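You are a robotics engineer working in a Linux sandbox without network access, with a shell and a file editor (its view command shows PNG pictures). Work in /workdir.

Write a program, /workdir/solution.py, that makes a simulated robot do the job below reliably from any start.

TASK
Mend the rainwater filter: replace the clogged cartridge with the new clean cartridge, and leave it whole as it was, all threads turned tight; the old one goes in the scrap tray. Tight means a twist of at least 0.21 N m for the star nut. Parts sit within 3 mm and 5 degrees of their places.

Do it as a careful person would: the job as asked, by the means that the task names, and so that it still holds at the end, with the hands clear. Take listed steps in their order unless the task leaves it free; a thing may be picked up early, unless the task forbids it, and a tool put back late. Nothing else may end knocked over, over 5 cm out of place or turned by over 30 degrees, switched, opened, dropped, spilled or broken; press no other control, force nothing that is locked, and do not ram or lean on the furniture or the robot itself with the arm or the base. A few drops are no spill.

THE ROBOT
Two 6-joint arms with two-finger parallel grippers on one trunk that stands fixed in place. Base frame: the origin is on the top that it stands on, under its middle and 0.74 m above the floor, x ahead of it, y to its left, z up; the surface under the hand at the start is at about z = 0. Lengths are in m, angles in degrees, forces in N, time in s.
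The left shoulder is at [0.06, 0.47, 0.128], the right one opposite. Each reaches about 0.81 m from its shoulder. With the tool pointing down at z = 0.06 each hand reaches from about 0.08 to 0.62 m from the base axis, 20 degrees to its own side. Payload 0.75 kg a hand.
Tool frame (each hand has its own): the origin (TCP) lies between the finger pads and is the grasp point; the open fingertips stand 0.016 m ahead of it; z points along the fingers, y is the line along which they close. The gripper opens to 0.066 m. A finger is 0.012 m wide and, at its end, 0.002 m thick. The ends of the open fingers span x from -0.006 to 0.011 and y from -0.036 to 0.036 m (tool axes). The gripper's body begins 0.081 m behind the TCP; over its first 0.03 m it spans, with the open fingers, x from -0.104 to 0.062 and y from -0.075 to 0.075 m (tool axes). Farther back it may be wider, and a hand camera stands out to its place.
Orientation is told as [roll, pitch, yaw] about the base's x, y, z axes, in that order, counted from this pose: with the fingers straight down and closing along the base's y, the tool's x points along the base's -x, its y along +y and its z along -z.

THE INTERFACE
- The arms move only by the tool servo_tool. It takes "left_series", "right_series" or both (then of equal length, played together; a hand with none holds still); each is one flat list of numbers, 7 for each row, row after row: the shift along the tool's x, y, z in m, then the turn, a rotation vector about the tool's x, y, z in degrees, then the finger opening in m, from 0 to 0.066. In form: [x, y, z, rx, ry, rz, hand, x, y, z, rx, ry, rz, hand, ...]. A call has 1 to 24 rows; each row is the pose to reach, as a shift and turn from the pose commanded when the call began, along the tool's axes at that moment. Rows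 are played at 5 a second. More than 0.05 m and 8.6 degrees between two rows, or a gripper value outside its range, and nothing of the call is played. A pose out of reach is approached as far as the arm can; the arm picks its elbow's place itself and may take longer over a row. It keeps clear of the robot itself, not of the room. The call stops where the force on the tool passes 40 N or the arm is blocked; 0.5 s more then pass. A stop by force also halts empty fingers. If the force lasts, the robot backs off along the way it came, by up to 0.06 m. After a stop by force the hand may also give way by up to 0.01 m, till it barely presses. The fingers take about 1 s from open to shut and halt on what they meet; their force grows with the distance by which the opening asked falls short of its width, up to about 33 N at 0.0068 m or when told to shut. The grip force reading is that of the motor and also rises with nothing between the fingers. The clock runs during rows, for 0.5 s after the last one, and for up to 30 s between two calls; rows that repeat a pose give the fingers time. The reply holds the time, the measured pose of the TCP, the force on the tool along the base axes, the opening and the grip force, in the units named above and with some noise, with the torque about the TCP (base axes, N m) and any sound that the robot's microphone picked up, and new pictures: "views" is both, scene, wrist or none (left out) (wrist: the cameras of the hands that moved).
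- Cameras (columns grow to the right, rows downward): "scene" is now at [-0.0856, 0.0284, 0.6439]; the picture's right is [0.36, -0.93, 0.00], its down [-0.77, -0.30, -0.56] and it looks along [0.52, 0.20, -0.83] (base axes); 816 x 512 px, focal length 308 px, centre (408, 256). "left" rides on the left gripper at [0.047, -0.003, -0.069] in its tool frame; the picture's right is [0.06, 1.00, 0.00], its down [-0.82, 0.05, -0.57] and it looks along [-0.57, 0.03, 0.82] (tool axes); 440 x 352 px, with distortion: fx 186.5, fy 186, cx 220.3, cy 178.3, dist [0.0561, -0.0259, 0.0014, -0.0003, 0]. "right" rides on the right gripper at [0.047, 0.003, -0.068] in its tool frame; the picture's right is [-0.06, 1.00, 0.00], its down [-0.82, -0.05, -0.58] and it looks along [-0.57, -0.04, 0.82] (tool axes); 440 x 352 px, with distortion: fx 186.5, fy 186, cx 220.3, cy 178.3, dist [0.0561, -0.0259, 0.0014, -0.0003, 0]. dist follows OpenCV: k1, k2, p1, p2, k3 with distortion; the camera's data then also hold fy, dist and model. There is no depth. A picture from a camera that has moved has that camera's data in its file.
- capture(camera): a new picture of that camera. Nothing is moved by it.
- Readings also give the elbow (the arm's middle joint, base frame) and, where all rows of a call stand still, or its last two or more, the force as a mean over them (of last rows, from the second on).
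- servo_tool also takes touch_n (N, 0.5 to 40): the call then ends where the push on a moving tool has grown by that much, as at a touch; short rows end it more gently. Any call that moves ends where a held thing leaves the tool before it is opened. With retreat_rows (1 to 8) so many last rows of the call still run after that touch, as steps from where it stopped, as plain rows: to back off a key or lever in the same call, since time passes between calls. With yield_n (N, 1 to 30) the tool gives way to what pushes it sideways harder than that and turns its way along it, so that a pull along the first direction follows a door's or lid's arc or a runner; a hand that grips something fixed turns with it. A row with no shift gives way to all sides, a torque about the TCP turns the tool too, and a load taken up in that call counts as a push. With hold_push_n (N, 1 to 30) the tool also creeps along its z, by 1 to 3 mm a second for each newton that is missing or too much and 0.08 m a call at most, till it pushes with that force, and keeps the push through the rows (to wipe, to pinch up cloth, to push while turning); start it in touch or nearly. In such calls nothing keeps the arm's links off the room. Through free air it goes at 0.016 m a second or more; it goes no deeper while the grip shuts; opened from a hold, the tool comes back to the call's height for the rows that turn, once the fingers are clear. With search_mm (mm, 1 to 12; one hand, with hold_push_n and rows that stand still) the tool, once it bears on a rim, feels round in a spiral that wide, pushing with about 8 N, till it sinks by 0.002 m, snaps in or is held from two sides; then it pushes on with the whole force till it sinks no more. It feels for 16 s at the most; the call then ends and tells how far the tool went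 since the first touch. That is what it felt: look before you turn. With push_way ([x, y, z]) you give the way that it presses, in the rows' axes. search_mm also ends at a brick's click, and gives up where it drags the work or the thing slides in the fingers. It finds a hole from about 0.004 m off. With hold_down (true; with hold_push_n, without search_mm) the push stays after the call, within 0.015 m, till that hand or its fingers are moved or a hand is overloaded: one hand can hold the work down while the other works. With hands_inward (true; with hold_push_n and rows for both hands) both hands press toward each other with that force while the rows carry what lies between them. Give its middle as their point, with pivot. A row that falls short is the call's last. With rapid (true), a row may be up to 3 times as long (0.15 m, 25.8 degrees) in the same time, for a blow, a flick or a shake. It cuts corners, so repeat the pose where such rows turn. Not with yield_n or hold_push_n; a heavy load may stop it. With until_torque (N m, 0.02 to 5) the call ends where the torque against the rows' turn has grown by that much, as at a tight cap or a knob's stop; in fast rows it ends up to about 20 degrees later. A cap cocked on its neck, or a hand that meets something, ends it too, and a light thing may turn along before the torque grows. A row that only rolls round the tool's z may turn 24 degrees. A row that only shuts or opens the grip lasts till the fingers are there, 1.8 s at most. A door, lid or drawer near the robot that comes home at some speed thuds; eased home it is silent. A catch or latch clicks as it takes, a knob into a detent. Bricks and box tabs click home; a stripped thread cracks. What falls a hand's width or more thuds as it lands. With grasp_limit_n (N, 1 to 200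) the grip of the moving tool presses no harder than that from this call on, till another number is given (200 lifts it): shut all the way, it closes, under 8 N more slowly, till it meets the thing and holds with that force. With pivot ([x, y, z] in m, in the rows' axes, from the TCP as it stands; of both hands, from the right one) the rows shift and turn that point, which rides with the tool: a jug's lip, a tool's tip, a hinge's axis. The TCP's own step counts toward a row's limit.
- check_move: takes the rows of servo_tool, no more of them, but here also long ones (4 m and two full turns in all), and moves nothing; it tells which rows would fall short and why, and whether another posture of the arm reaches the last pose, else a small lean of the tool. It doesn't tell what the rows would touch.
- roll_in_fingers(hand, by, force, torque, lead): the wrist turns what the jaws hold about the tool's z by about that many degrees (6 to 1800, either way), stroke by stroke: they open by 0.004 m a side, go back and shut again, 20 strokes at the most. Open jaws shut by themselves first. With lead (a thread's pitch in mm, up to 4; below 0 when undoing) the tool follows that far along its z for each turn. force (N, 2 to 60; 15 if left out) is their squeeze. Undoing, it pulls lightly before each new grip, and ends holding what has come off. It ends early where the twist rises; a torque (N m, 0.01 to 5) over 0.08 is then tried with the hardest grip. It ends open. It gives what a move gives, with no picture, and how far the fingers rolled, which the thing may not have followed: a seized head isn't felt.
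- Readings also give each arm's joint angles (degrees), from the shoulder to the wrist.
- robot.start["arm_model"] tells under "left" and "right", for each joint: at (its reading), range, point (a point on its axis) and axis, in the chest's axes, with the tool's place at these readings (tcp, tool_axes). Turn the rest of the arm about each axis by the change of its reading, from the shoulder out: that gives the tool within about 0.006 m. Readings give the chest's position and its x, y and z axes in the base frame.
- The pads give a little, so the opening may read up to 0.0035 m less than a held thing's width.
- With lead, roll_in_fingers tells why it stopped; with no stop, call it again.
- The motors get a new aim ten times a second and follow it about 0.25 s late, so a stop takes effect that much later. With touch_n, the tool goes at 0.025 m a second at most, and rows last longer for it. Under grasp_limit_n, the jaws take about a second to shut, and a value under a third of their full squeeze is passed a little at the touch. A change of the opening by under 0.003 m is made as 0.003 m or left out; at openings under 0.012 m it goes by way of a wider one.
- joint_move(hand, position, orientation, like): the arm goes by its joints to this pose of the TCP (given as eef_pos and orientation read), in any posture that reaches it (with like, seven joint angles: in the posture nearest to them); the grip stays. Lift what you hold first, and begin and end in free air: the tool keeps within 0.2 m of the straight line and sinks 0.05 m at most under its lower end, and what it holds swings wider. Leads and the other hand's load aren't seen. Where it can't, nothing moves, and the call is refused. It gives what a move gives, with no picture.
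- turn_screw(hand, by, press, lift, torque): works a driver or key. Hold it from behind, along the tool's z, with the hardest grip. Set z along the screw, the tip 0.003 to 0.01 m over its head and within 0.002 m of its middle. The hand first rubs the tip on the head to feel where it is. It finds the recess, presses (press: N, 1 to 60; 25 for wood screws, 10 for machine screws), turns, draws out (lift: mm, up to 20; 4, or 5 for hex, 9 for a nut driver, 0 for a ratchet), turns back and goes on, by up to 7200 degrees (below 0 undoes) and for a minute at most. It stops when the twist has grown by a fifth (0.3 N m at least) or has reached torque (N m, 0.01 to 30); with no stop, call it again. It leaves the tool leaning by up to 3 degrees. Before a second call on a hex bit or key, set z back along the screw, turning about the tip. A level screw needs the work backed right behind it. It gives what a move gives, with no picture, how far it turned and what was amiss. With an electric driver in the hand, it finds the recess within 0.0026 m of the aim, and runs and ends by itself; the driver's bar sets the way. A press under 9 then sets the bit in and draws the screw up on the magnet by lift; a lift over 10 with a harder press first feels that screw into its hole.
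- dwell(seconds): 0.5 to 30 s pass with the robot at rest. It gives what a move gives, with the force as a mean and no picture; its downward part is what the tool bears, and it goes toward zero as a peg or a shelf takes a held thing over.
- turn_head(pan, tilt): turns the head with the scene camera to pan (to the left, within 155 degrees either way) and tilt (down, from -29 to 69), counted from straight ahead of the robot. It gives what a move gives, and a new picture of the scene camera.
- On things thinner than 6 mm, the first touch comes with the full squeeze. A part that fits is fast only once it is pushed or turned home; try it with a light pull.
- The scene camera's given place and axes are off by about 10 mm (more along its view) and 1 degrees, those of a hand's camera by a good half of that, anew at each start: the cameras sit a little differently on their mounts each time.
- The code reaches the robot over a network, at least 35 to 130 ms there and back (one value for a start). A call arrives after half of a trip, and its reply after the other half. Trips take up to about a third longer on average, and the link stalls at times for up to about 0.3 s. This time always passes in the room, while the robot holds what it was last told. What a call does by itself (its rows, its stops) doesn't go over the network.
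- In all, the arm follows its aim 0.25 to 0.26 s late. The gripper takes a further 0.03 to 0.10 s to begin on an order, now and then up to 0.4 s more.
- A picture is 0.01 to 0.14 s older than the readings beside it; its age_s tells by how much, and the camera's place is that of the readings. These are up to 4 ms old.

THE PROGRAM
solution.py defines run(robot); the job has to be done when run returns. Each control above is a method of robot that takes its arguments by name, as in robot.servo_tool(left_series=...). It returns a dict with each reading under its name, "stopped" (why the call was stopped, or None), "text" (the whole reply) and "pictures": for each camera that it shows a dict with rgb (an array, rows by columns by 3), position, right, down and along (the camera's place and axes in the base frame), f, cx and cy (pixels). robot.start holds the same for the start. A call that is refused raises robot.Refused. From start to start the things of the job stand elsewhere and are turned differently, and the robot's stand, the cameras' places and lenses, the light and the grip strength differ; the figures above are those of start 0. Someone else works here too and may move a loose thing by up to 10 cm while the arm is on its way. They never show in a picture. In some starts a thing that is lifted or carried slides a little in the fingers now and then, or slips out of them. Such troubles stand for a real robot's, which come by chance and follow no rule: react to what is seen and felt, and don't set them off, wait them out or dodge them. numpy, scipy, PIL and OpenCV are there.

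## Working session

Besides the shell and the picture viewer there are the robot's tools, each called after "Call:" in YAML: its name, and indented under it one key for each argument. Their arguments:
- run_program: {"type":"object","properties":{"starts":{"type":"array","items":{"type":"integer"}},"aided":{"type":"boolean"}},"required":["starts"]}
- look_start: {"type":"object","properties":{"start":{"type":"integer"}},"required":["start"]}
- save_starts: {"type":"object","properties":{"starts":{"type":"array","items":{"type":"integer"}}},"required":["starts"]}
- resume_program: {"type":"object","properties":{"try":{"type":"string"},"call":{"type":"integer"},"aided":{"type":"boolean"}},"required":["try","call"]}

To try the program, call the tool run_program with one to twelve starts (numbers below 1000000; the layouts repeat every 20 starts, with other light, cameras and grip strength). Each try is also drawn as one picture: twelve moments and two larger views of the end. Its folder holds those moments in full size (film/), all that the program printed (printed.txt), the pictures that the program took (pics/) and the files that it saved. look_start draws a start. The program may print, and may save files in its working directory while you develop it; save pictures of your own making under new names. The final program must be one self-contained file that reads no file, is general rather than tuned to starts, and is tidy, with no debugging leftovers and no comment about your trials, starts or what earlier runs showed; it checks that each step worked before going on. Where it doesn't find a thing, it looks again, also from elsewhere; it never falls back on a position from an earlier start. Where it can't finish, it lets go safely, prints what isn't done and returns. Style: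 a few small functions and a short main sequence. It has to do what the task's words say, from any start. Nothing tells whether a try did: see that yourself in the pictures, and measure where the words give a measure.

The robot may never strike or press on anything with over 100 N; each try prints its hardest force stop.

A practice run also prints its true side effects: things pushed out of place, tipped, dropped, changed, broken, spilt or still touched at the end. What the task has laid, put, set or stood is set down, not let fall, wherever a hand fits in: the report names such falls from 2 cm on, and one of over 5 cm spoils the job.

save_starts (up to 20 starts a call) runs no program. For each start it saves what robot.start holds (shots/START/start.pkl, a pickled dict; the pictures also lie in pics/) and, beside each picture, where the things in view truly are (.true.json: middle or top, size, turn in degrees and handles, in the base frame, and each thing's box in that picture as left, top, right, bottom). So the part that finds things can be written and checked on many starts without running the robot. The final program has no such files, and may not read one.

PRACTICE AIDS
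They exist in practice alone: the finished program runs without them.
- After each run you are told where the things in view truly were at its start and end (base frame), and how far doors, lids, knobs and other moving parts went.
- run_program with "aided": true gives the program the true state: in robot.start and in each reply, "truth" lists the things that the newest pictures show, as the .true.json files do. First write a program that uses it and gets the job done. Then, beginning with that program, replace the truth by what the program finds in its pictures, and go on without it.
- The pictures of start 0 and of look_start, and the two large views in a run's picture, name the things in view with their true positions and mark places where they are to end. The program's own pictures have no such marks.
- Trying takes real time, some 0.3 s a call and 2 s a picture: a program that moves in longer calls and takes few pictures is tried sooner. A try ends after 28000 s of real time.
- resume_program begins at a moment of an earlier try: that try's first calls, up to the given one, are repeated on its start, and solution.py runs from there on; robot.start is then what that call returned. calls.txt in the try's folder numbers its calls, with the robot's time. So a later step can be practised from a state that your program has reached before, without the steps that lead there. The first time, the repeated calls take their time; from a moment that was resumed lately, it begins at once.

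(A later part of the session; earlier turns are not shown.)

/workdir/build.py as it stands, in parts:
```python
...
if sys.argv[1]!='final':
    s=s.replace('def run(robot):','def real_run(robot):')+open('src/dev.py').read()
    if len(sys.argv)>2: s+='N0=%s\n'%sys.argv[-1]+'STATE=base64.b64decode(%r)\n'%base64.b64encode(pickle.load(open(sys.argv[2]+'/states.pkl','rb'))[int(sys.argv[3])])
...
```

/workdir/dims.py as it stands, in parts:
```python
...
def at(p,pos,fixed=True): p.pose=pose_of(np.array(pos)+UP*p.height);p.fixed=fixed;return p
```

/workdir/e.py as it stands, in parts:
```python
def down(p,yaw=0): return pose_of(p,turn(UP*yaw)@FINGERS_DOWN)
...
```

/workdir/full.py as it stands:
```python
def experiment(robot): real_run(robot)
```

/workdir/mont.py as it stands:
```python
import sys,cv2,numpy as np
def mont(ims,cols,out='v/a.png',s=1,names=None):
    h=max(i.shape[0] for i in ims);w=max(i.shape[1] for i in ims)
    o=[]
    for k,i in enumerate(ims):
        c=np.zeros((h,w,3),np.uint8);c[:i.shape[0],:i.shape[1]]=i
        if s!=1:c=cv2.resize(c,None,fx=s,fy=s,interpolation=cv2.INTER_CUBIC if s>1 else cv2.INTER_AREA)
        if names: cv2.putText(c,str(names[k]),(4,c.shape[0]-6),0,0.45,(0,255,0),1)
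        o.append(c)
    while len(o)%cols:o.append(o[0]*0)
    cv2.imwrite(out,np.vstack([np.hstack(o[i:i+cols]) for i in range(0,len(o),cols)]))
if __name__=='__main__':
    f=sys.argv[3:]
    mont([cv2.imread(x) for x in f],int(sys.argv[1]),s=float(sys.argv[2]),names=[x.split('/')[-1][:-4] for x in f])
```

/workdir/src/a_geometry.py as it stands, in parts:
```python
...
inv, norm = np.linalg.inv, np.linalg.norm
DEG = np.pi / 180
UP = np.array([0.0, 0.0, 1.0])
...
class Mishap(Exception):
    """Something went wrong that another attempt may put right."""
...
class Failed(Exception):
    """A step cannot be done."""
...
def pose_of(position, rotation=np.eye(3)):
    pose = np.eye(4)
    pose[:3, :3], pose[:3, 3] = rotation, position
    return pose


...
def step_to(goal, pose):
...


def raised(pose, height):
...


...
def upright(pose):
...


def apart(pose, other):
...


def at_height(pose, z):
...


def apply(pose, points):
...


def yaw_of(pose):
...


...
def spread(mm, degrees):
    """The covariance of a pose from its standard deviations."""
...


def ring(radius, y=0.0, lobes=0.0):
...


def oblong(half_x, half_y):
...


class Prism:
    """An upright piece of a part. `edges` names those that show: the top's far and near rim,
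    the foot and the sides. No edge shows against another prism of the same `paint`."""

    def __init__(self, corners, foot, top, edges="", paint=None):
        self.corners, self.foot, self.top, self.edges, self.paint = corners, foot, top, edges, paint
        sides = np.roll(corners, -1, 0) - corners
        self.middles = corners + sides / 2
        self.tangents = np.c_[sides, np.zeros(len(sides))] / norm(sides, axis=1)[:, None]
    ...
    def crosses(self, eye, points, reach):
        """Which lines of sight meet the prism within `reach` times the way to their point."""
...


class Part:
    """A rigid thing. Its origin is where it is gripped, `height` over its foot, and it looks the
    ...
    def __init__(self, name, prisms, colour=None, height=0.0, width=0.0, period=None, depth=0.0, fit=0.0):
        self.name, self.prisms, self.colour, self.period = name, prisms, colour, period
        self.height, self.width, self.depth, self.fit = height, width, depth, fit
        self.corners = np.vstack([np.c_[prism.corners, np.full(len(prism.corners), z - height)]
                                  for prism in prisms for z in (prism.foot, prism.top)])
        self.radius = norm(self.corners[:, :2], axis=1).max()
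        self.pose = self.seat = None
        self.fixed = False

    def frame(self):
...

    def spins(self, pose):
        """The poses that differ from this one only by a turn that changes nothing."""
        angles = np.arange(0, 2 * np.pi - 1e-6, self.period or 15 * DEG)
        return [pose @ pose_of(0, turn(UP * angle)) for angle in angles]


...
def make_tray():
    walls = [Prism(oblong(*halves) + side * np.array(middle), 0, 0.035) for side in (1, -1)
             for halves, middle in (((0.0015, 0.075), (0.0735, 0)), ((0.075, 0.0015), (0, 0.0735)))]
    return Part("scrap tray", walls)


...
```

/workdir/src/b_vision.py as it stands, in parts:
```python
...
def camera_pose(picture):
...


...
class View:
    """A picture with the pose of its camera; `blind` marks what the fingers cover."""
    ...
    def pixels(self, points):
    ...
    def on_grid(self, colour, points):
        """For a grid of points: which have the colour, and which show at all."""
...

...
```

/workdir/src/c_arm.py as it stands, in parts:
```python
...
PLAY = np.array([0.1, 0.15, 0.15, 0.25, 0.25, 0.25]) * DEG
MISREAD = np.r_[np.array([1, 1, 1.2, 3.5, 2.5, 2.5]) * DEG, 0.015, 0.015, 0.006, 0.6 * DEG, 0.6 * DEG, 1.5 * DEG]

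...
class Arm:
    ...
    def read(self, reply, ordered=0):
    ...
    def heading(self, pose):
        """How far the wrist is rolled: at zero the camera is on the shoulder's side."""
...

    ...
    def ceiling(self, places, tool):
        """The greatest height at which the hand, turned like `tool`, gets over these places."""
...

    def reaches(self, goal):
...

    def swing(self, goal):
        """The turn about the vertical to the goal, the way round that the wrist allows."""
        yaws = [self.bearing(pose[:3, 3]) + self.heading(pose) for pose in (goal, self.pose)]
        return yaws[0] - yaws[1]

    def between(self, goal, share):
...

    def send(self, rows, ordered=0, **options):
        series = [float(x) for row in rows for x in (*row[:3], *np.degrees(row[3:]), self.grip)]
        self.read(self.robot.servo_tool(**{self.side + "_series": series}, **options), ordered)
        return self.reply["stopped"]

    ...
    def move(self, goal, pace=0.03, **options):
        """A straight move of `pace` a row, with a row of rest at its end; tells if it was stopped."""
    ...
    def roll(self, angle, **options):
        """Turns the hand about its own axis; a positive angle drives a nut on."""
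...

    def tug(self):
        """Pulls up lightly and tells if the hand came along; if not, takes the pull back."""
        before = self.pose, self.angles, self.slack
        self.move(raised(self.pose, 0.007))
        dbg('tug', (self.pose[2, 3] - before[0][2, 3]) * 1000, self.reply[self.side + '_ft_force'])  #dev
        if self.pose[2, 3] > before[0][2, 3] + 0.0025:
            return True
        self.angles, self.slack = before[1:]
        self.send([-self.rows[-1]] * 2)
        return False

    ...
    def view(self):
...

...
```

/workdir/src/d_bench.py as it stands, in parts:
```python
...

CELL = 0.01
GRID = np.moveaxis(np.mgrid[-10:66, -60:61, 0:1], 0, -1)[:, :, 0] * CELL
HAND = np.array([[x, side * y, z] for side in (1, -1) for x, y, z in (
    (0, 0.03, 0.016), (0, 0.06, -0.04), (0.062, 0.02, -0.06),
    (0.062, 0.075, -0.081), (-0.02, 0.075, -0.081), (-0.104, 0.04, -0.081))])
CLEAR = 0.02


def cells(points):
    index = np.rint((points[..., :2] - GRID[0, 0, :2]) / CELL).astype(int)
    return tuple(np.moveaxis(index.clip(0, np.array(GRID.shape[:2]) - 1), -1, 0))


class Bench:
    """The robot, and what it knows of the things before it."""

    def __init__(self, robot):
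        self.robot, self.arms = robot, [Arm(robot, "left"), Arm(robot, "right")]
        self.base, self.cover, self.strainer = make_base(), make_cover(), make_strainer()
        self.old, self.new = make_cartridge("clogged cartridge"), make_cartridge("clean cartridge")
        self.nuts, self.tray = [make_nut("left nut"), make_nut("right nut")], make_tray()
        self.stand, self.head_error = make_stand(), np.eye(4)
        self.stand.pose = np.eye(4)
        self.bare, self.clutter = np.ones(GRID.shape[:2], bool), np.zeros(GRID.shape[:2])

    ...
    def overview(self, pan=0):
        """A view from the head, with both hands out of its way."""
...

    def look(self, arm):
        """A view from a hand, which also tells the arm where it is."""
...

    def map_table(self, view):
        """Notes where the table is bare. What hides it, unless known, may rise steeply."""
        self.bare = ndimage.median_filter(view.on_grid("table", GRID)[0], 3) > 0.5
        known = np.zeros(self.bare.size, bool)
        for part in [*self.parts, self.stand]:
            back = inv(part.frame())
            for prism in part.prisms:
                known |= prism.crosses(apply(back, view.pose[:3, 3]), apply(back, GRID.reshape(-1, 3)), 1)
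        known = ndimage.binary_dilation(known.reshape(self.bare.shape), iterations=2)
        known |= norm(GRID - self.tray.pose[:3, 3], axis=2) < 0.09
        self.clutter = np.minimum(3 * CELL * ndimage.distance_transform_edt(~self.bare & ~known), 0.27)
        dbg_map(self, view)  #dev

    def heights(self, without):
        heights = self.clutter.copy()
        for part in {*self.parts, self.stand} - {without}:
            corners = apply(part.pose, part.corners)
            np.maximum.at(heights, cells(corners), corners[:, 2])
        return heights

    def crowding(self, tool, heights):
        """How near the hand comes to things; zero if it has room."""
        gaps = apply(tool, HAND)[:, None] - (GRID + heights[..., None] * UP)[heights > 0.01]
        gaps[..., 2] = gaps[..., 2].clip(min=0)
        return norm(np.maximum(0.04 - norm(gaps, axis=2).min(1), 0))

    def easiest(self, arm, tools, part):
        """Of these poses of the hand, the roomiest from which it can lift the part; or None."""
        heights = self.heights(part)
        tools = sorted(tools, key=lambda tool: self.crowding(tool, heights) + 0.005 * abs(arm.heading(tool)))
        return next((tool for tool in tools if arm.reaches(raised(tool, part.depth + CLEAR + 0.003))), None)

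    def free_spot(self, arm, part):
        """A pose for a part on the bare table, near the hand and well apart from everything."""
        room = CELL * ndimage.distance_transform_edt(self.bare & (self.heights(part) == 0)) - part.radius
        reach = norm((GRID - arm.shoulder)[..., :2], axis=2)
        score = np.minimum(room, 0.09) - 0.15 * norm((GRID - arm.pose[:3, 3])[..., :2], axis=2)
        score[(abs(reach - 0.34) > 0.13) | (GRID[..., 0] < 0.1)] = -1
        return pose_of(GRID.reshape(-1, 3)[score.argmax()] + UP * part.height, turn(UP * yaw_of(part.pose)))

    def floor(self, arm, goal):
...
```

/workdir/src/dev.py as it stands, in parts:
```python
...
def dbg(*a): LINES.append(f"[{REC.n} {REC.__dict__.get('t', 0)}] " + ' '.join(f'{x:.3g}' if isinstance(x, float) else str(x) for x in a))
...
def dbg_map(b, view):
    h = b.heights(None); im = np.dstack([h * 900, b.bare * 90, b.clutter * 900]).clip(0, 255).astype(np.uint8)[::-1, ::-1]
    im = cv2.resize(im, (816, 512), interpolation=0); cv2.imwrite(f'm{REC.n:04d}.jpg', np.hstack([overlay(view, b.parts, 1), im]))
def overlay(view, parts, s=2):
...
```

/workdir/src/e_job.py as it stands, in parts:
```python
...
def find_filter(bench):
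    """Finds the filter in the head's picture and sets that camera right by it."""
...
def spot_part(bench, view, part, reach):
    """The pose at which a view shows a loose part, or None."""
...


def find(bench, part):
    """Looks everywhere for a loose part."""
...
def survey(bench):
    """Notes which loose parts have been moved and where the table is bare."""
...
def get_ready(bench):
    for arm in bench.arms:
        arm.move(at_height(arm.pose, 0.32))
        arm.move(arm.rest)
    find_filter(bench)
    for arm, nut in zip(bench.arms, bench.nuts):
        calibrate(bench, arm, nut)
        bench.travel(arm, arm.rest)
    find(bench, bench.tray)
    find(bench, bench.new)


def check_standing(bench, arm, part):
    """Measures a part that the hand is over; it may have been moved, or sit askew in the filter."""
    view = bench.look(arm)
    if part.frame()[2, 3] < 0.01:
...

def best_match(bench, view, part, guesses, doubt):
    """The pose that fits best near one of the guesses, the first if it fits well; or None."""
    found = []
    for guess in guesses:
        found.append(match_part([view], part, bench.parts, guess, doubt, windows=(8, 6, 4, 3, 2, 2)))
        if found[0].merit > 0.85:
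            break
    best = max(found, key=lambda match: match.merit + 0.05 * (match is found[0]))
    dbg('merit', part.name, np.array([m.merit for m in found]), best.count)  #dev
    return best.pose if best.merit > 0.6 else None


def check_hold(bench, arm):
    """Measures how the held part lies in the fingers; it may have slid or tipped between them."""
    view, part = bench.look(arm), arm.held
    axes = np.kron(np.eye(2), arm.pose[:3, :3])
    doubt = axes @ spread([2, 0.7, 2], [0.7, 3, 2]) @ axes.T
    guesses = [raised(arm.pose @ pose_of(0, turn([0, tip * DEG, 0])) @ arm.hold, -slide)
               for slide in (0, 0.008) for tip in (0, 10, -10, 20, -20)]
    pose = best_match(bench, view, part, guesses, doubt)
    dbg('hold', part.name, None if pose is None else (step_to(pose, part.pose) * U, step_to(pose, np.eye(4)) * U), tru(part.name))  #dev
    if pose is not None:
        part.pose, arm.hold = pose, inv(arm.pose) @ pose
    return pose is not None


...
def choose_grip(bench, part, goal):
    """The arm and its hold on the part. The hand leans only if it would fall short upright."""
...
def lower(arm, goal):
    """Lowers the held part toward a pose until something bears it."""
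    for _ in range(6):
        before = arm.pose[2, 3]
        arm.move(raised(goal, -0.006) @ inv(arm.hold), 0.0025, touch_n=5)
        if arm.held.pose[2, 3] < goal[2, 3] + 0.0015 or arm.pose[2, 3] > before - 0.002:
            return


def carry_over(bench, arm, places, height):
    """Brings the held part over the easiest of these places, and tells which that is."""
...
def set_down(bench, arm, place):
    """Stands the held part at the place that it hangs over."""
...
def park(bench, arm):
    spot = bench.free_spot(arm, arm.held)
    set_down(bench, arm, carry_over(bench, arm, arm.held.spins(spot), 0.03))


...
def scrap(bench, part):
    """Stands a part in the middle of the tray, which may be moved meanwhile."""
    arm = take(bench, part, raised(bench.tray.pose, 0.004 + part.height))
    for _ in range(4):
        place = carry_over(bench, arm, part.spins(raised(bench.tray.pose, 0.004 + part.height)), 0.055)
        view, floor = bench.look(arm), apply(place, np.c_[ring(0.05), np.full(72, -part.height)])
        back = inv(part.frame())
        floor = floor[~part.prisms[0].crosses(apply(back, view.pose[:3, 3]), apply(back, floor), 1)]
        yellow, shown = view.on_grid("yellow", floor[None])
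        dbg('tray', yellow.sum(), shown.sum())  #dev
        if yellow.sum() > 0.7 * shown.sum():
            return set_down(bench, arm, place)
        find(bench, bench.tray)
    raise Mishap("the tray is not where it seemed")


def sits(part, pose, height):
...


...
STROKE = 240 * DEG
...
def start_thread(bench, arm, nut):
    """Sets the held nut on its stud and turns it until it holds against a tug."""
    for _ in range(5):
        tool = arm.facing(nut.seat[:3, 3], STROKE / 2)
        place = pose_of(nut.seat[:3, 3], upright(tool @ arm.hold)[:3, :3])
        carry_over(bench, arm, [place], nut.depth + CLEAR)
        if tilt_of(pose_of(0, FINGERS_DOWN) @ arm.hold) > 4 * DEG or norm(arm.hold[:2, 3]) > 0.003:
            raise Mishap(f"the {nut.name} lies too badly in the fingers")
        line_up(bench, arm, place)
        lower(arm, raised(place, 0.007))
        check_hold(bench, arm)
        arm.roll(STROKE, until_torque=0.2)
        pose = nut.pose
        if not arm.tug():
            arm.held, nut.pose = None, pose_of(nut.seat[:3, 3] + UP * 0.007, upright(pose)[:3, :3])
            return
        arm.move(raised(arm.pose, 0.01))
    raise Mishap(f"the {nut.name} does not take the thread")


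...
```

Call:
run_program:
  starts: [10,11,12,13,14,15,16,17,18,19]
  aided: true

```text
start 10: the program ran to its end; ended at 10 s after 5 calls; force stops 0; side effects: none; picture: runs/014_start10/film.png
truly, at the start (base frame, m): clean cartridge middle [0.254, -0.191, 0.039], turned 45.0 degrees; filter cover middle [0.22, -0.02, 0.095], turned -90.0 degrees; star nut middle [0.22, 0.062, 0.143], turned -90.0 degrees; star nut middle [0.22, -0.102, 0.143], turned -90.0 degrees; scrap top [0.192, 0.272, 0.004], turned -72.0 degrees; leaflet middle [0.461, -0.221, 0.133], turned -91.0 degrees; scrap tray middle [0.192, 0.272, 0.018], turned -72.0 degrees
truly, at the end (base frame, m): clean cartridge middle [0.254, -0.191, 0.039], turned 45.0 degrees; filter cover middle [0.22, -0.02, 0.095], turned -90.0 degrees; star nut middle [0.22, 0.062, 0.143], turned -90.0 degrees; star nut middle [0.22, -0.102, 0.143], turned -90.0 degrees; scrap top [0.192, 0.272, 0.004], turned -72.0 degrees; scrap tray middle [0.192, 0.272, 0.018], turned -72.0 degrees; leaflet middle [0.461, -0.221, 0.133], turned -91.0 degrees

start 11: the program ran to its end; ended at 9 s after 5 calls; force stops 0; side effects: none; picture: runs/014_start11/film.png
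truly, at the start (base frame, m): clean cartridge middle [0.282, -0.194, 0.039], turned 179.0 degrees; filter cover middle [0.27, 0.08, 0.095], turned -90.0 degrees; star nut middle [0.27, 0.162, 0.143], turned -90.0 degrees; star nut middle [0.27, -0.002, 0.143], turned -90.0 degrees; scrap top [0.349, 0.353, 0.004], turned -101.0 degrees; leaflet middle [0.513, -0.12, 0.133], turned -90.0 degrees; scrap tray middle [0.349, 0.353, 0.018], turned -101.0 degrees
truly, at the end (base frame, m): clean cartridge middle [0.282, -0.194, 0.039], turned 179.0 degrees; filter cover middle [0.27, 0.08, 0.095], turned -90.0 degrees; star nut middle [0.27, 0.162, 0.143], turned -90.0 degrees; star nut middle [0.27, -0.002, 0.143], turned -90.0 degrees; scrap top [0.349, 0.353, 0.004], turned -101.0 degrees; scrap tray middle [0.349, 0.353, 0.018], turned -101.0 degrees

start 12: the program ran to its end; ended at 7 s after 5 calls; force stops 0; side effects: none; picture: runs/014_start12/film.png
truly, at the start (base frame, m): clean cartridge middle [0.275, -0.111, 0.039], turned 180.0 degrees; filter cover middle [0.27, 0.08, 0.095], turned -90.0 degrees; star nut middle [0.27, 0.162, 0.143], turned -90.0 degrees; star nut middle [0.27, -0.002, 0.143], turned -90.0 degrees; scrap top [0.391, 0.337, 0.004], turned -115.0 degrees; scrap tray middle [0.391, 0.337, 0.018], turned -115.0 degrees
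truly, at the end (base frame, m): clean cartridge middle [0.275, -0.111, 0.039], turned 180.0 degrees; filter cover middle [0.27, 0.08, 0.095], turned -90.0 degrees; star nut middle [0.27, 0.162, 0.143], turned -90.0 degrees; star nut middle [0.27, -0.002, 0.143], turned -90.0 degrees; scrap top [0.391, 0.337, 0.004], turned -115.0 degrees; scrap tray middle [0.391, 0.337, 0.018], turned -115.0 degrees

start 13: the program ran to its end; ended at 9 s after 5 calls; force stops 0; side effects: none; picture: runs/014_start13/film.png
truly, at the start (base frame, m): clean cartridge middle [0.203, -0.267, 0.039], turned 163.0 degrees; filter cover middle [0.22, 0.03, 0.095], turned -90.0 degrees; star nut middle [0.22, 0.112, 0.143], turned -90.0 degrees; star nut middle [0.22, -0.052, 0.143], turned -90.0 degrees; scrap top [0.274, 0.26, 0.004], turned -58.0 degrees; scrap tray middle [0.274, 0.26, 0.018], turned -58.0 degrees; leaflet middle [0.438, -0.256, 0.133], turned -82.0 degrees
truly, at the end (base frame, m): clean cartridge middle [0.203, -0.267, 0.039], turned 163.0 degrees; filter cover middle [0.22, 0.03, 0.095], turned -90.0 degrees; star nut middle [0.22, 0.112, 0.143], turned -90.0 degrees; star nut middle [0.22, -0.052, 0.143], turned -90.0 degrees; scrap top [0.274, 0.26, 0.004], turned -58.0 degrees; scrap tray middle [0.274, 0.26, 0.018], turned -58.0 degrees; leaflet middle [0.438, -0.256, 0.133], turned -82.0 degrees

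start 14: the program ran to its end; ended at 7 s after 5 calls; force stops 0; side effects: none; picture: runs/014_start14/film.png
truly, at the start (base frame, m): clean cartridge middle [0.24, -0.273, 0.039], turned -32.0 degrees; filter cover middle [0.22, -0.07, 0.095], turned -90.0 degrees; star nut middle [0.22, 0.012, 0.143], turned -90.0 degrees; star nut middle [0.22, -0.152, 0.143], turned -90.0 degrees; scrap top [0.261, 0.246, 0.004], turned -112.0 degrees; leaflet middle [0.438, -0.353, 0.133], turned -91.0 degrees; scrap tray middle [0.261, 0.246, 0.018], turned -112.0 degrees
truly, at the end (base frame, m): clean cartridge middle [0.24, -0.273, 0.039], turned -32.0 degrees; filter cover middle [0.22, -0.07, 0.095], turned -90.0 degrees; star nut middle [0.22, 0.012, 0.143], turned -90.0 degrees; star nut middle [0.22, -0.152, 0.143], turned -90.0 degrees; scrap top [0.261, 0.246, 0.004], turned -112.0 degrees; leaflet middle [0.438, -0.353, 0.133], turned -91.0 degrees; scrap tray middle [0.261, 0.246, 0.018], turned -112.0 degrees

start 15: the program ran to its end; ended at 9 s after 5 calls; force stops 0; side effects: none; picture: runs/014_start15/film.png
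truly, at the start (base frame, m): clean cartridge middle [0.175, -0.178, 0.039], turned -128.0 degrees; filter cover middle [0.27, -0.02, 0.095], turned -90.0 degrees; star nut middle [0.27, 0.062, 0.143], turned -90.0 degrees; star nut middle [0.27, -0.102, 0.143], turned -90.0 degrees; scrap top [0.225, 0.214, 0.004], turned -81.0 degrees; scrap tray middle [0.225, 0.214, 0.018], turned -81.0 degrees; leaflet middle [0.529, -0.209, 0.133], turned -91.0 degrees
truly, at the end (base frame, m): clean cartridge middle [0.175, -0.178, 0.039], turned -128.0 degrees; filter cover middle [0.27, -0.02, 0.095], turned -90.0 degrees; star nut middle [0.27, 0.062, 0.143], turned -90.0 degrees; star nut middle [0.27, -0.102, 0.143], turned -90.0 degrees; scrap top [0.225, 0.214, 0.004], turned -81.0 degrees; scrap tray middle [0.225, 0.214, 0.018], turned -81.0 degrees; leaflet middle [0.529, -0.209, 0.133], turned -91.0 degrees

start 16: the program ran to its end; ended at 9 s after 5 calls; force stops 0; side effects: none; picture: runs/014_start16/film.png
truly, at the start (base frame, m): clean cartridge middle [0.154, -0.25, 0.039], turned 119.0 degrees; filter cover middle [0.17, -0.02, 0.095], turned -90.0 degrees; star nut middle [0.17, 0.062, 0.143], turned -90.0 degrees; star nut middle [0.17, -0.102, 0.143], turned -90.0 degrees; scrap top [0.112, 0.216, 0.004], turned -57.0 degrees; leaflet middle [0.394, -0.245, 0.133], turned -94.0 degrees; scrap tray middle [0.112, 0.216, 0.018], turned -57.0 degrees
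truly, at the end (base frame, m): clean cartridge middle [0.154, -0.25, 0.039], turned 119.0 degrees; filter cover middle [0.17, -0.02, 0.095], turned -90.0 degrees; star nut middle [0.17, 0.062, 0.143], turned -90.0 degrees; star nut middle [0.17, -0.102, 0.143], turned -90.0 degrees; scrap top [0.112, 0.216, 0.004], turned -57.0 degrees; leaflet middle [0.394, -0.245, 0.133], turned -94.0 degrees; scrap tray middle [0.112, 0.216, 0.018], turned -57.0 degrees

start 17: the program ran to its end; ended at 9 s after 5 calls; force stops 0; side effects: none; picture: runs/014_start17/film.png
truly, at the start (base frame, m): clean cartridge middle [0.24, -0.203, 0.039], turned 107.0 degrees; filter cover middle [0.22, -0.02, 0.095], turned -90.0 degrees; star nut middle [0.22, 0.062, 0.143], turned -90.0 degrees; star nut middle [0.22, -0.102, 0.143], turned -90.0 degrees; scrap top [0.36, 0.215, 0.004], turned -58.0 degrees; leaflet middle [0.449, -0.235, 0.133], turned -95.0 degrees; scrap tray middle [0.36, 0.215, 0.018], turned -58.0 degrees
truly, at the end (base frame, m): clean cartridge middle [0.24, -0.203, 0.039], turned 107.0 degrees; filter cover middle [0.22, -0.02, 0.095], turned -90.0 degrees; star nut middle [0.22, 0.062, 0.143], turned -90.0 degrees; star nut middle [0.22, -0.102, 0.143], turned -90.0 degrees; scrap top [0.36, 0.215, 0.004], turned -58.0 degrees; leaflet middle [0.449, -0.235, 0.133], turned -95.0 degrees; scrap tray middle [0.36, 0.215, 0.018], turned -58.0 degrees

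start 18: the program ran to its end; ended at 9 s after 5 calls; force stops 0; side effects: none; picture: runs/014_start18/film.png
truly, at the start (base frame, m): clean cartridge middle [0.237, -0.217, 0.039], turned -48.0 degrees; filter cover middle [0.17, -0.02, 0.095], turned -90.0 degrees; star nut middle [0.17, 0.062, 0.143], turned -90.0 degrees; star nut middle [0.17, -0.102, 0.143], turned -90.0 degrees; scrap top [0.114, 0.221, 0.004], turned -56.0 degrees; leaflet middle [0.426, -0.218, 0.133], turned -89.0 degrees; scrap tray middle [0.114, 0.221, 0.018], turned -56.0 degrees
truly, at the end (base frame, m): clean cartridge middle [0.237, -0.217, 0.039], turned -48.0 degrees; filter cover middle [0.17, -0.02, 0.095], turned -90.0 degrees; star nut middle [0.17, 0.062, 0.143], turned -90.0 degrees; star nut middle [0.17, -0.102, 0.143], turned -90.0 degrees; scrap top [0.114, 0.221, 0.004], turned -56.0 degrees; leaflet middle [0.426, -0.218, 0.133], turned -89.0 degrees; scrap tray middle [0.114, 0.221, 0.018], turned -56.0 degrees

start 19: the program ran to its end; ended at 7 s after 5 calls; force stops 0; side effects: none; picture: runs/014_start19/film.png
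truly, at the start (base frame, m): clean cartridge middle [0.135, -0.233, 0.039], turned 168.0 degrees; filter cover middle [0.17, -0.07, 0.095], turned -90.0 degrees; star nut middle [0.17, 0.012, 0.143], turned -90.0 degrees; star nut middle [0.17, -0.152, 0.143], turned -90.0 degrees; scrap top [0.071, 0.173, 0.004], turned -115.0 degrees; leaflet middle [0.394, -0.228, 0.133], turned -99.0 degrees
truly, at the end (base frame, m): clean cartridge middle [0.135, -0.233, 0.039], turned 168.0 degrees; filter cover middle [0.17, -0.07, 0.095], turned -90.0 degrees; star nut middle [0.17, 0.012, 0.143], turned -90.0 degrees; star nut middle [0.17, -0.152, 0.143], turned -90.0 degrees; scrap top [0.071, 0.173, 0.004], turned -115.0 degrees; leaflet middle [0.394, -0.228, 0.133], turned -99.0 degrees; scrap tray middle [0.071, 0.173, 0.018], turned -115.0 degrees
```

```bash
cd /workdir && mkdir -p ov && for s in $(seq 0 19); do cp runs/01[34]_start$s/ov.pkl ov/$s.pkl; done; cat dims.py | head -8; python - <<'E'
import pickle,cv2
from mont import mont
ims=[pickle.load(open(f'ov/{s}.pkl','rb'))['pictures']['scene']['rgb'][60:460,120:780,::-1] for s in range(20)]
mont(ims,4,s=.55,names=list(range(20)))
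r=pickle.load(open('shots/0/start.pkl','rb'));print(r['arm_model']['left']['range'])
E
```

```text
import solution as S
from solution import *
from scipy.spatial import cKDTree
from mont import mont
def fitdims(views,build,D,ws=(6,5,4,3,3,2,2,2),cam=True):
    for w in ws:
        A=np.eye(len(D))*1e6;b=np.zeros(len(D));P=build(D);Ps=[build({**D,k:D[k]+1e-6}) for k in D];md=[]
        for v in views:
[[-175.0, 175.0], [-104.0, 70.0], [0.0, 0.0], [2.0, 178.0], [-175.0, 175.0], [-105.0, 126.0], [-175.0, 175.0]]
```

View /workdir/v/a.png

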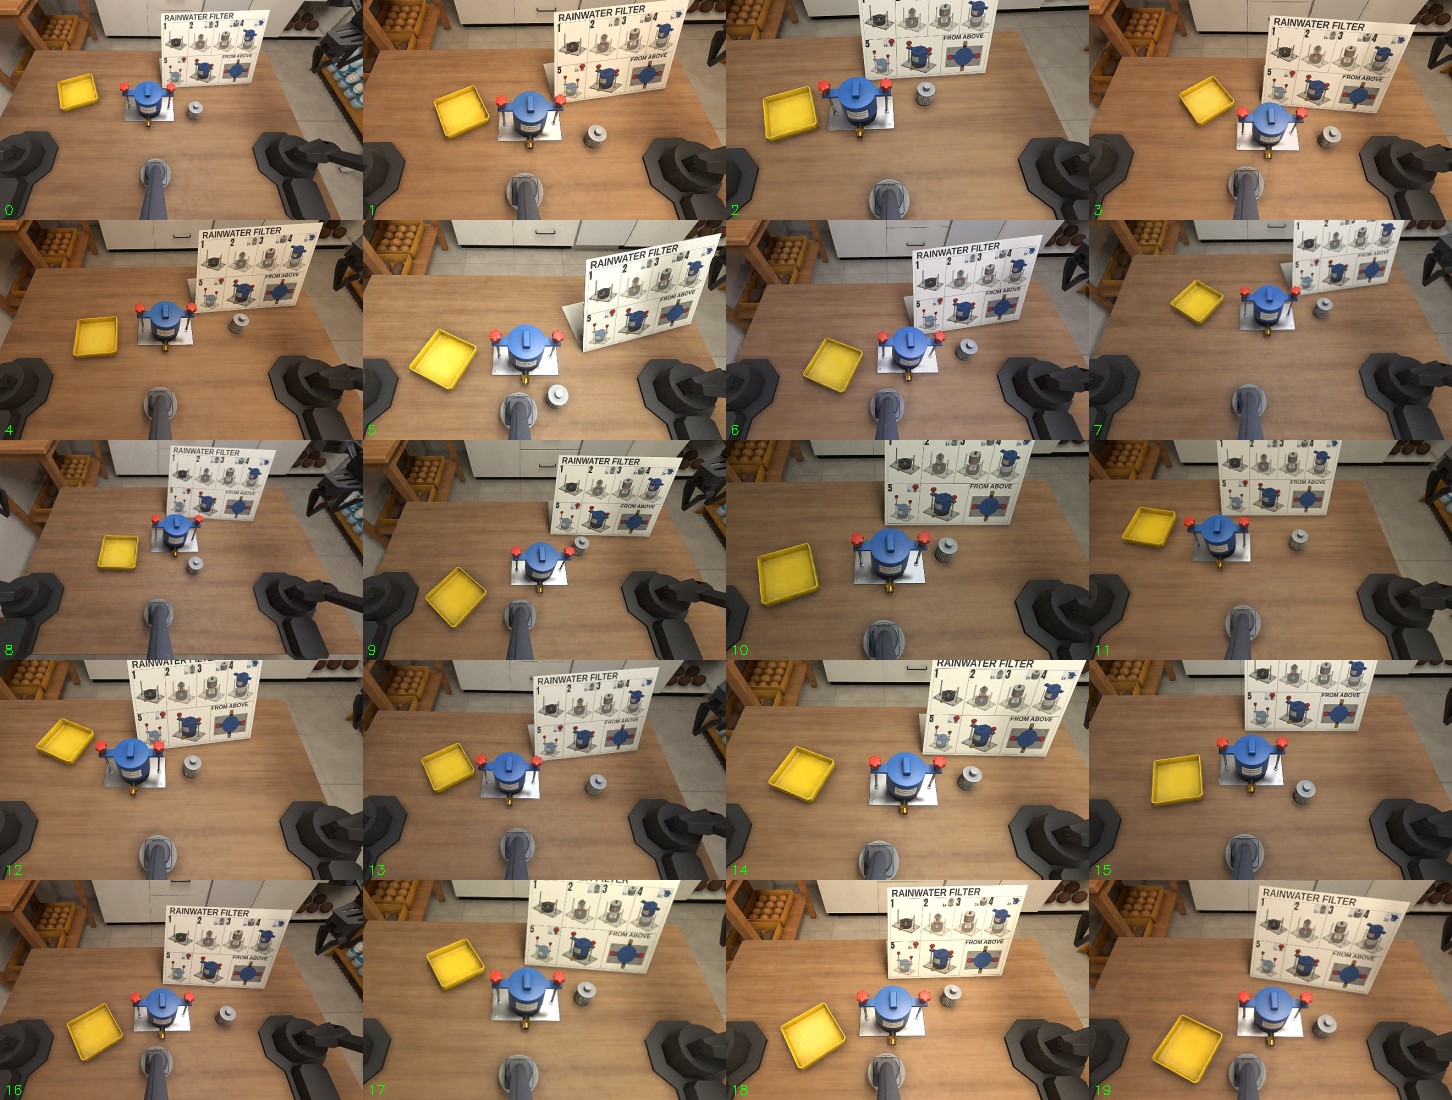

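```bash
cd /workdir && cp -r src src_012 && python - <<'E'
import re
def sub(f,a,b):
    s=open(f).read(); assert s.count(a)==1,(f,a,s.count(a)); open(f,'w').write(s.replace(a,b))
g='src/a_geometry.py'
sub(g,'''    walls = [Prism(oblong(*halves) + side * np.array(middle), 0, 0.035) for side in (1, -1)
             for halves, middle in (((0.0015, 0.075), (0.0735, 0)), ((0.075, 0.0015), (0, 0.0735)))]
    return Part("scrap tray", walls)
''','''    return Part("scrap tray", [Prism(oblong(0.075, 0.075), 0, 0.035, "far")])
''')
sub(g,"self.pose = self.seat = None","self.pose = self.seat = self.spot = None")
sub(g,'''    def spins(self, pose):
        """The poses that differ from this one only by a turn that changes nothing."""
        angles = np.arange(0, 2 * np.pi - 1e-6, self.period or 15 * DEG)
''','''    def spins(self, pose, period=None):
        """The poses that differ from this one by a turn that changes nothing, or by `period`."""
        angles = np.arange(0, 2 * np.pi - 1e-6, period or self.period or 15 * DEG)
''')
sub(g,'''class Prism:''','''def slab(back, front, half_y, z):
    """Points all over a level rectangle."""
    xs, ys = (np.linspace(a, b, int((b - a) / 0.022) + 2) for a, b in ((back, front), (-half_y, half_y)))
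    return np.array([[x, y, z] for x in xs for y in ys])


class Prism:''')
a='src/c_arm.py'
sub(a,'''MISREAD =''','''HAND = np.vstack([slab(-0.006, 0.011, 0.03, 0.016), slab(-0.02, 0.02, 0.06, -0.04),
                  slab(0.03, 0.062, 0.02, -0.06), slab(-0.104, 0.062, 0.075, -0.081)])
FOREARM = slab(0.06, 0.16, 0.03, -0.04) @ np.array([[1, 0, 0.3], [0, 1, 0], [0, 0, 1]])
MISREAD =''')
sub(a,'''    def swing(self, goal):''','''    def bulk(self, places, turns, load):
        """Points all over the hand, its load and the forearm, for rows of places and orientations."""
        places = places[..., None, :]
        wrist = places - 0.2 * turns[..., None, :, 2]
        back = (self.shoulder - wrist) * [1, 1, 0]
        back /= norm(back, axis=-1, keepdims=True)
        forearm = wrist + FOREARM[:, :1] * back + FOREARM[:, 1:2] * np.cross(UP, back) + FOREARM[:, 2:] * UP
        return np.concatenate([places + np.vstack([HAND, *load]) @ np.swapaxes(turns, -1, -2), forearm], -2)

    def swing(self, goal):''')
sub(a,'''        self.read(self.robot.servo_tool(**{self.side + "_series": series}, **options), ordered)
''','''        try:
            reply = self.robot.servo_tool(**{self.side + "_series": series}, **options)
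        except self.robot.Refused as refusal:
            raise Mishap(f"the {self.side} arm cannot make a move ({refusal})") from refusal
        self.read(reply, ordered)
''')
sub(a,'''        if self.pose[2, 3] > before[0][2, 3] + 0.0025:
''','''        if self.pose[2, 3] > before[0][2, 3] + 0.0015 or self.reply[self.side + "_ft_force"][2] > -12:
''')
d='src/d_bench.py'
s=open(d).read()
i,j=s.index('CELL = 0.01'),s.index('class Bench')
s=s[:i]+'''CELL = 0.01
GRID = np.moveaxis(np.mgrid[-16:66, -60:61, 0:1], 0, -1)[:, :, 0] * CELL
LEVELS = np.arange(50) * CELL
CLUTTER = 0.27
CLEAR = 0.02


def cells(points):
    """The indices of points in the grid, and of their levels if they have three coordinates."""
    sizes = (*GRID.shape[:2], len(LEVELS))
    return tuple(np.rint((points[..., i] - GRID[0, 0, i]) / CELL).astype(int).clip(0, sizes[i] - 1)
                 for i in range(points.shape[-1]))


def load_of(part, hold):
    return [] if part is None else apply(hold, part.corners[::4])


def crowding(gaps, points):
    """How near sets of points come to things; zero if they have room."""
    return np.maximum(0.06 - gaps[cells(points)], 0).max(-1)


'''+s[j:]
i=s.index('    def map_table')
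s=s[:i]+'''    def map_table(self, view):
        """Notes where the table is bare. What hides it, unless known, is taken to be tall."""
        self.bare = ndimage.median_filter(view.on_grid("table", GRID)[0], 3) > 0.5
        known = np.zeros(self.bare.size, bool)
        for part in [*self.parts, self.stand]:
            back = inv(part.frame())
            for prism in part.prisms:
                known |= prism.crosses(apply(back, view.pose[:3, 3]), apply(back, GRID.reshape(-1, 3)), 1)
        known = ndimage.binary_dilation(known.reshape(self.bare.shape), iterations=2)
        strange = ~self.bare & (self.clutter | ~known)
        self.clutter = ndimage.binary_opening(strange, np.ones((7, 7)))
        self.clutter = ndimage.binary_dilation(self.clutter, iterations=6, mask=strange)
        dbg_map(self, view)  #dev

    def gaps(self, without, booked=False):
        """For each cell and level, the distance to the nearest thing, also at its booked spot."""
        heights = CLUTTER * self.clutter
        for part in {*self.parts, self.stand} - {without}:
            for pose in [part.pose] + [part.spot] * (booked and part.spot is not None):
                corners = apply(pose, part.corners)
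                np.maximum.at(heights, cells(corners[:, :2]), corners[:, 2])
        return CELL * ndimage.distance_transform_edt(heights[..., None] <= LEVELS)

    def easiest(self, arm, tools, part):
        """Of these poses of the hand, the roomiest from which it can lift the part; or None."""
        tools = np.array(tools)
        costs = crowding(self.gaps(part), arm.bulk(tools[:, :3, 3], tools[:, :3, :3], []))
        costs += [0.005 * abs(arm.heading(tool)) for tool in tools]
        return next((tool for tool in tools[costs.argsort()]
                     if arm.reaches(raised(tool, part.depth + CLEAR + 0.003))), None)

    def free_spot(self, arm, part, hold):
        """A pose for a part on the bare table, near by, with room for it and for the hand."""
        room = CELL * ndimage.distance_transform_edt(self.bare)
        usable = (room > 0.03 + 0.3 * part.radius) & (abs(norm((GRID - arm.shoulder)[..., :2], axis=2) - 0.34) < 0.13)
        spots = GRID[::2, ::2][usable[::2, ::2]]
        gaps, options = self.gaps(part, booked=True), []
        for pose in part.spins(at_height(upright(part.pose), part.height), 30 * DEG):
            tool = pose @ inv(hold)
            places = spots + tool[:3, 3] - pose[:3, 3] * [1, 1, 0]
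            points = arm.bulk(places, np.tile(tool[:3, :3], (len(spots), 1, 1)), load_of(part, hold))
            headings = np.array([abs(arm.heading(pose_of(place, tool[:3, :3]))) for place in places])
            costs = crowding(gaps, points) + 0.04 * norm((spots - pose[:3, 3])[:, :2], axis=1) + 0.003 * headings
            options += [(cost, pose_of(spot + UP * part.height, pose[:3, :3]))
                        for cost, spot in zip(costs[headings < 2], spots[headings < 2])]
        for cost, spot in sorted(options, key=lambda option: option[0]):
            if arm.reaches(raised(spot, 0.05) @ inv(hold)):
                dbg('spot', part.name, arm.side, spot[:2, 3] * 1000, yaw_of(spot) / DEG, cost)  #dev
                return spot
        raise Failed(f"there is no room for the {part.name}")

    def levels_by(self, arm, goal, vias, shares):
        """How high the hand has to go on its way to each of these places, and on from there."""
        gaps, along = self.gaps(arm.held), np.linspace(0, 1, 24)[:, None]
        floors = np.maximum([CELL * (gaps < margin).sum(2) for margin in (0.012, 0.026)], CLEAR)
        turns = np.array([arm.between(goal, share)[:3, :3] for share in np.linspace(0, 1, 25)])
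        for end, pose in enumerate((arm.pose, goal)):
            ways = along[..., None] * (vias - pose[:3, 3]) * [1, 1, 0]
            turned = turns[np.rint(24 * (end + along * (shares - end))).astype(int)]
            points = arm.bulk(pose[:3, 3] * [1, 1, 0] + ways, turned, load_of(arm.held, arm.hold))
            wide = (norm(ways, axis=2, keepdims=True) > 0.03).astype(int)
            yield (floors[(wide, *cells(points[..., :2]))] - points[..., 2]).max((0, 2))

    def travel(self, arm, goal):
        """Takes the hand through free air: up, across by way of one place, and down."""
        start, end, vias = arm.pose[:3, 3], goal[:3, 3], GRID[::3, ::3].reshape(-1, 3)
        vias = np.vstack([(start + end) / 2, vias[abs(norm((vias - arm.shoulder)[:, :2], axis=1) - 0.37) < 0.2]])
        legs = np.array([norm((vias - point)[:, :2], axis=1) for point in (start, end)])
        shares = legs[0] / (legs.sum(0) + 1e-9)
        first, second = self.levels_by(arm, goal, vias, shares)
        levels = np.array([np.maximum(first, start[2]), np.maximum(first, second), np.maximum(second, end[2])])
        levels[1] = np.maximum(levels[1], np.minimum(levels[0], levels[2]))
        ceilings = [arm.ceiling(start, arm.pose), np.minimum(arm.ceiling(vias, arm.pose), arm.ceiling(vias, goal)),
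                    arm.ceiling(end, goal)]
        excess = np.array([np.maximum(level - ceiling, 0) for level, ceiling in zip(levels, ceilings)])
        best = (legs.sum(0) + (levels + 30 * excess).sum(0) + 0.01 * (np.arange(len(vias)) > 0)).argmin()
        via = pose_of(vias[best], arm.between(goal, shares[best])[:3, :3])
        dbg('travel', arm.side, start * 1000, vias[best, :2] * 1000, end * 1000, levels[:, best] * 1000, excess[:, best].max())  #dev
        careful = {"touch_n": 15} if excess[:, best].max() > 0.01 else {}
        for pose in [*map(at_height, (arm.pose, via, goal), (levels - excess)[:, best]), goal]:
            if norm(step_to(pose, arm.pose) * [1, 1, 1, 0.1, 0.1, 0.1]) > 0.005 and arm.move(pose, **careful):
                raise Mishap(f"the {arm.side} hand met something on its way")
'''
s=s.replace("np.ones(GRID.shape[:2], bool), np.zeros(GRID.shape[:2])","np.ones(GRID.shape[:2], bool), np.zeros(GRID.shape[:2], bool)")
open(d,'w').write(s)
sub('src/dev.py',"h = b.heights(None); im = np.dstack([h * 900, b.bare * 90, b.clutter * 900])","h = (b.gaps(None, True) == 0).sum(2) * CELL; im = np.dstack([h * 1500, b.bare * 90, b.clutter * 200])")
e='src/e_job.py'
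sub(e,'''    find(bench, bench.new)
''','''    find(bench, bench.new)
    survey(bench)
    for part in (bench.cover, bench.strainer):
        arm, hold = choose_grip(bench, part, None)
        part.spot = bench.free_spot(arm, part, hold)
''')
sub(e,'''    spot = bench.free_spot(arm, arm.held)
    set_down(bench, arm, carry_over(bench, arm, arm.held.spins(spot), 0.03))
''','''    spot, arm.held.spot = bench.free_spot(arm, arm.held, arm.hold), None
    set_down(bench, arm, carry_over(bench, arm, [spot], 0.025))
''')
sub(e,'''    for _ in range(6):
        before = arm.pose[2, 3]
        arm.move(raised(goal, -0.006) @ inv(arm.hold), 0.0025, touch_n=5)
        if arm.held.pose[2, 3] < goal[2, 3] + 0.0015 or arm.pose[2, 3] > before - 0.002:
            return
''','''    stalls = 0
    for _ in range(8):
        before = arm.pose[2, 3]
        arm.move(raised(goal, -0.006) @ inv(arm.hold), 0.0025, touch_n=5 + 3 * stalls)
        stalls = stalls + 1 if arm.pose[2, 3] > before - 0.002 else 0
        dbg('lower', (arm.held.pose[2, 3] - goal[2, 3]) * 1000, arm.reply[arm.side + '_ft_force'])  #dev
        if arm.held.pose[2, 3] < goal[2, 3] + 0.0015 or stalls == 2:
            return
''')
sub(e,'''        view, floor = bench.look(arm), apply(place, np.c_[ring(0.05), np.full(72, -part.height)])
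        back = inv(part.frame())
        floor = floor[~part.prisms[0].crosses(apply(back, view.pose[:3, 3]), apply(back, floor), 1)]
        yellow, shown = view.on_grid("yellow", floor[None])
        dbg('tray', yellow.sum(), shown.sum())  #dev
        if yellow.sum() > 0.7 * shown.sum():
            return set_down(bench, arm, place)
''','''        tray = best_match(bench, bench.look(arm), bench.tray, [bench.tray.pose], spread([8, 8, 2], [1, 1, 5]))
        if tray is not None and apart(tray, part.pose) < 0.025:
            return set_down(bench, arm, place)
''')
sub(e,'''        lower(arm, raised(place, 0.007))
        check_hold(bench, arm)
        arm.roll(STROKE, until_torque=0.2)
        pose = nut.pose
        if not arm.tug():
            arm.held, nut.pose = None, pose_of(nut.seat[:3, 3] + UP * 0.007, upright(pose)[:3, :3])
            return
''','''        lower(arm, raised(place, 0.007))
        if check_hold(bench, arm) and sits(nut, raised(place, 0.007), 0.004):
            arm.roll(STROKE, until_torque=0.2)
            pose = nut.pose
            if not arm.tug():
                arm.held, nut.pose = None, pose_of(nut.seat[:3, 3] + UP * 0.007, upright(pose)[:3, :3])
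                return
''')
sub(e,"def best_match(bench, view, part, guesses, doubt):","def best_match(bench, view, part, guesses, doubt, enough=0.6):")
sub(e,"best.merit > 0.6 else None","best.merit > enough else None")
sub(e,'''    pose = best_match(bench, view, part, guesses, doubt)
    dbg('hold\'''','''    pose = best_match(bench, view, part, guesses, doubt, 0.5)
    dbg('hold\'''')
E
cat > t13.py <<'E'
from dims import *
import time
S.dbg=lambda *a:0
S.dbg_map=lambda *a:0
class R:
    def __init__(s,st):s.start=st
ims=[]
for s in range(20):
    st=pickle.load(open(f'shots/{s}/start.pkl','rb'));p=pickle.load(open(f'ov/{s}.pkl','rb'))['pictures']['scene']
    b=Bench(R(st));b.overview=lambda pan=0:View(p,camera_pose(p)@b.head_error)
    find_filter(b);v=b.overview()
    for part in (b.tray,b.new): part.pose=spot_part(b,v,part,.45)
    b.map_table(v);o=[]
    S.dbg=lambda *a:o.append(f'{a[1][:7]} {a[2][0]} {a[3].round()} {a[5]*1000:.0f}') if a[0]=='spot' else 0
    t=time.time()
    for part in (b.cover,b.strainer):
        arm,hold=choose_grip(b,part,None);part.spot=b.free_spot(arm,part,hold)
    for part in (*b.nuts,b.cover,b.strainer):
        arm,hold=choose_grip(b,part,None);part.pose=b.free_spot(arm,part,hold);part.spot=None;part.fixed=False
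    print(s,*o[2:],sep=' | ')
    im=overlay(v,b.parts,1)
    for u in v.pixels(GRID[b.clutter]): cv2.circle(im,(int(u[0]),int(u[1])),0,(0,0,255),-1)
    for part in (*b.nuts,b.cover,b.strainer): cv2.fillConvexPoly(im,cv2.convexHull(v.pixels(apply(part.pose,part.corners)).astype(np.int32)),(255,0,255))
    ims.append(im[80:500,120:780])
mont(ims,4,s=.55,names=list(range(20)))
E
./build.py full.py && time python t13.py
```

```text
0 | left nu l [440. 200.] 8 | right n r [ 100. -200.] 10 | cover l [120. 200.] 10 | straine l [-40. 260.] 16
1 | left nu l [ 60. 200.] 9 | right n r [ 220. -320.] 43 | cover r [ -20. -260.] 14 | straine r [ 240. -600.] 25
2 | left nu l [420. 360.] 11 | right n r [ 140. -160.] 9 | cover l [ 60. 200.] 10 | straine l [440. 200.] 10
3 | left nu l [ 80. 200.] 9 | right n r [  80. -260.] 59 | cover r [ -60. -240.] 12 | straine r [ 240. -600.] 44
4 | left nu l [400. 160.] 7 | right n r [ 280. -580.] 42 | cover r [ 120. -200.] 10 | straine r [ -40. -260.] 16
5 | left nu l [320. 120.] 7 | right n r [ -80. -280.] 56 | cover r [  60. -260.] 20 | straine r [ -60. -180.] 41
6 | left nu l [300. 100.] 7 | right n r [-100. -300.] 46 | cover r [   0. -200.] 9 | straine r [ 240. -600.] 36Traceback (most recent call last):
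  File "/workdir/t13.py", line 19, in <module>
    arm,hold=choose_grip(b,part,None);part.pose=b.free_spot(arm,part,hold);part.spot=None;part.fixed=False
             ~~~~~~~~~~~^^^^^^^^^^^^^
  File "/workdir/solution.py", line 1056, in choose_grip
    raise Failed(f"the {part.name} is out of reach")
solution.Failed: the left nut is out of reach

real	0m15.196s
user	0m16.113s
sys	0m0.520s
```

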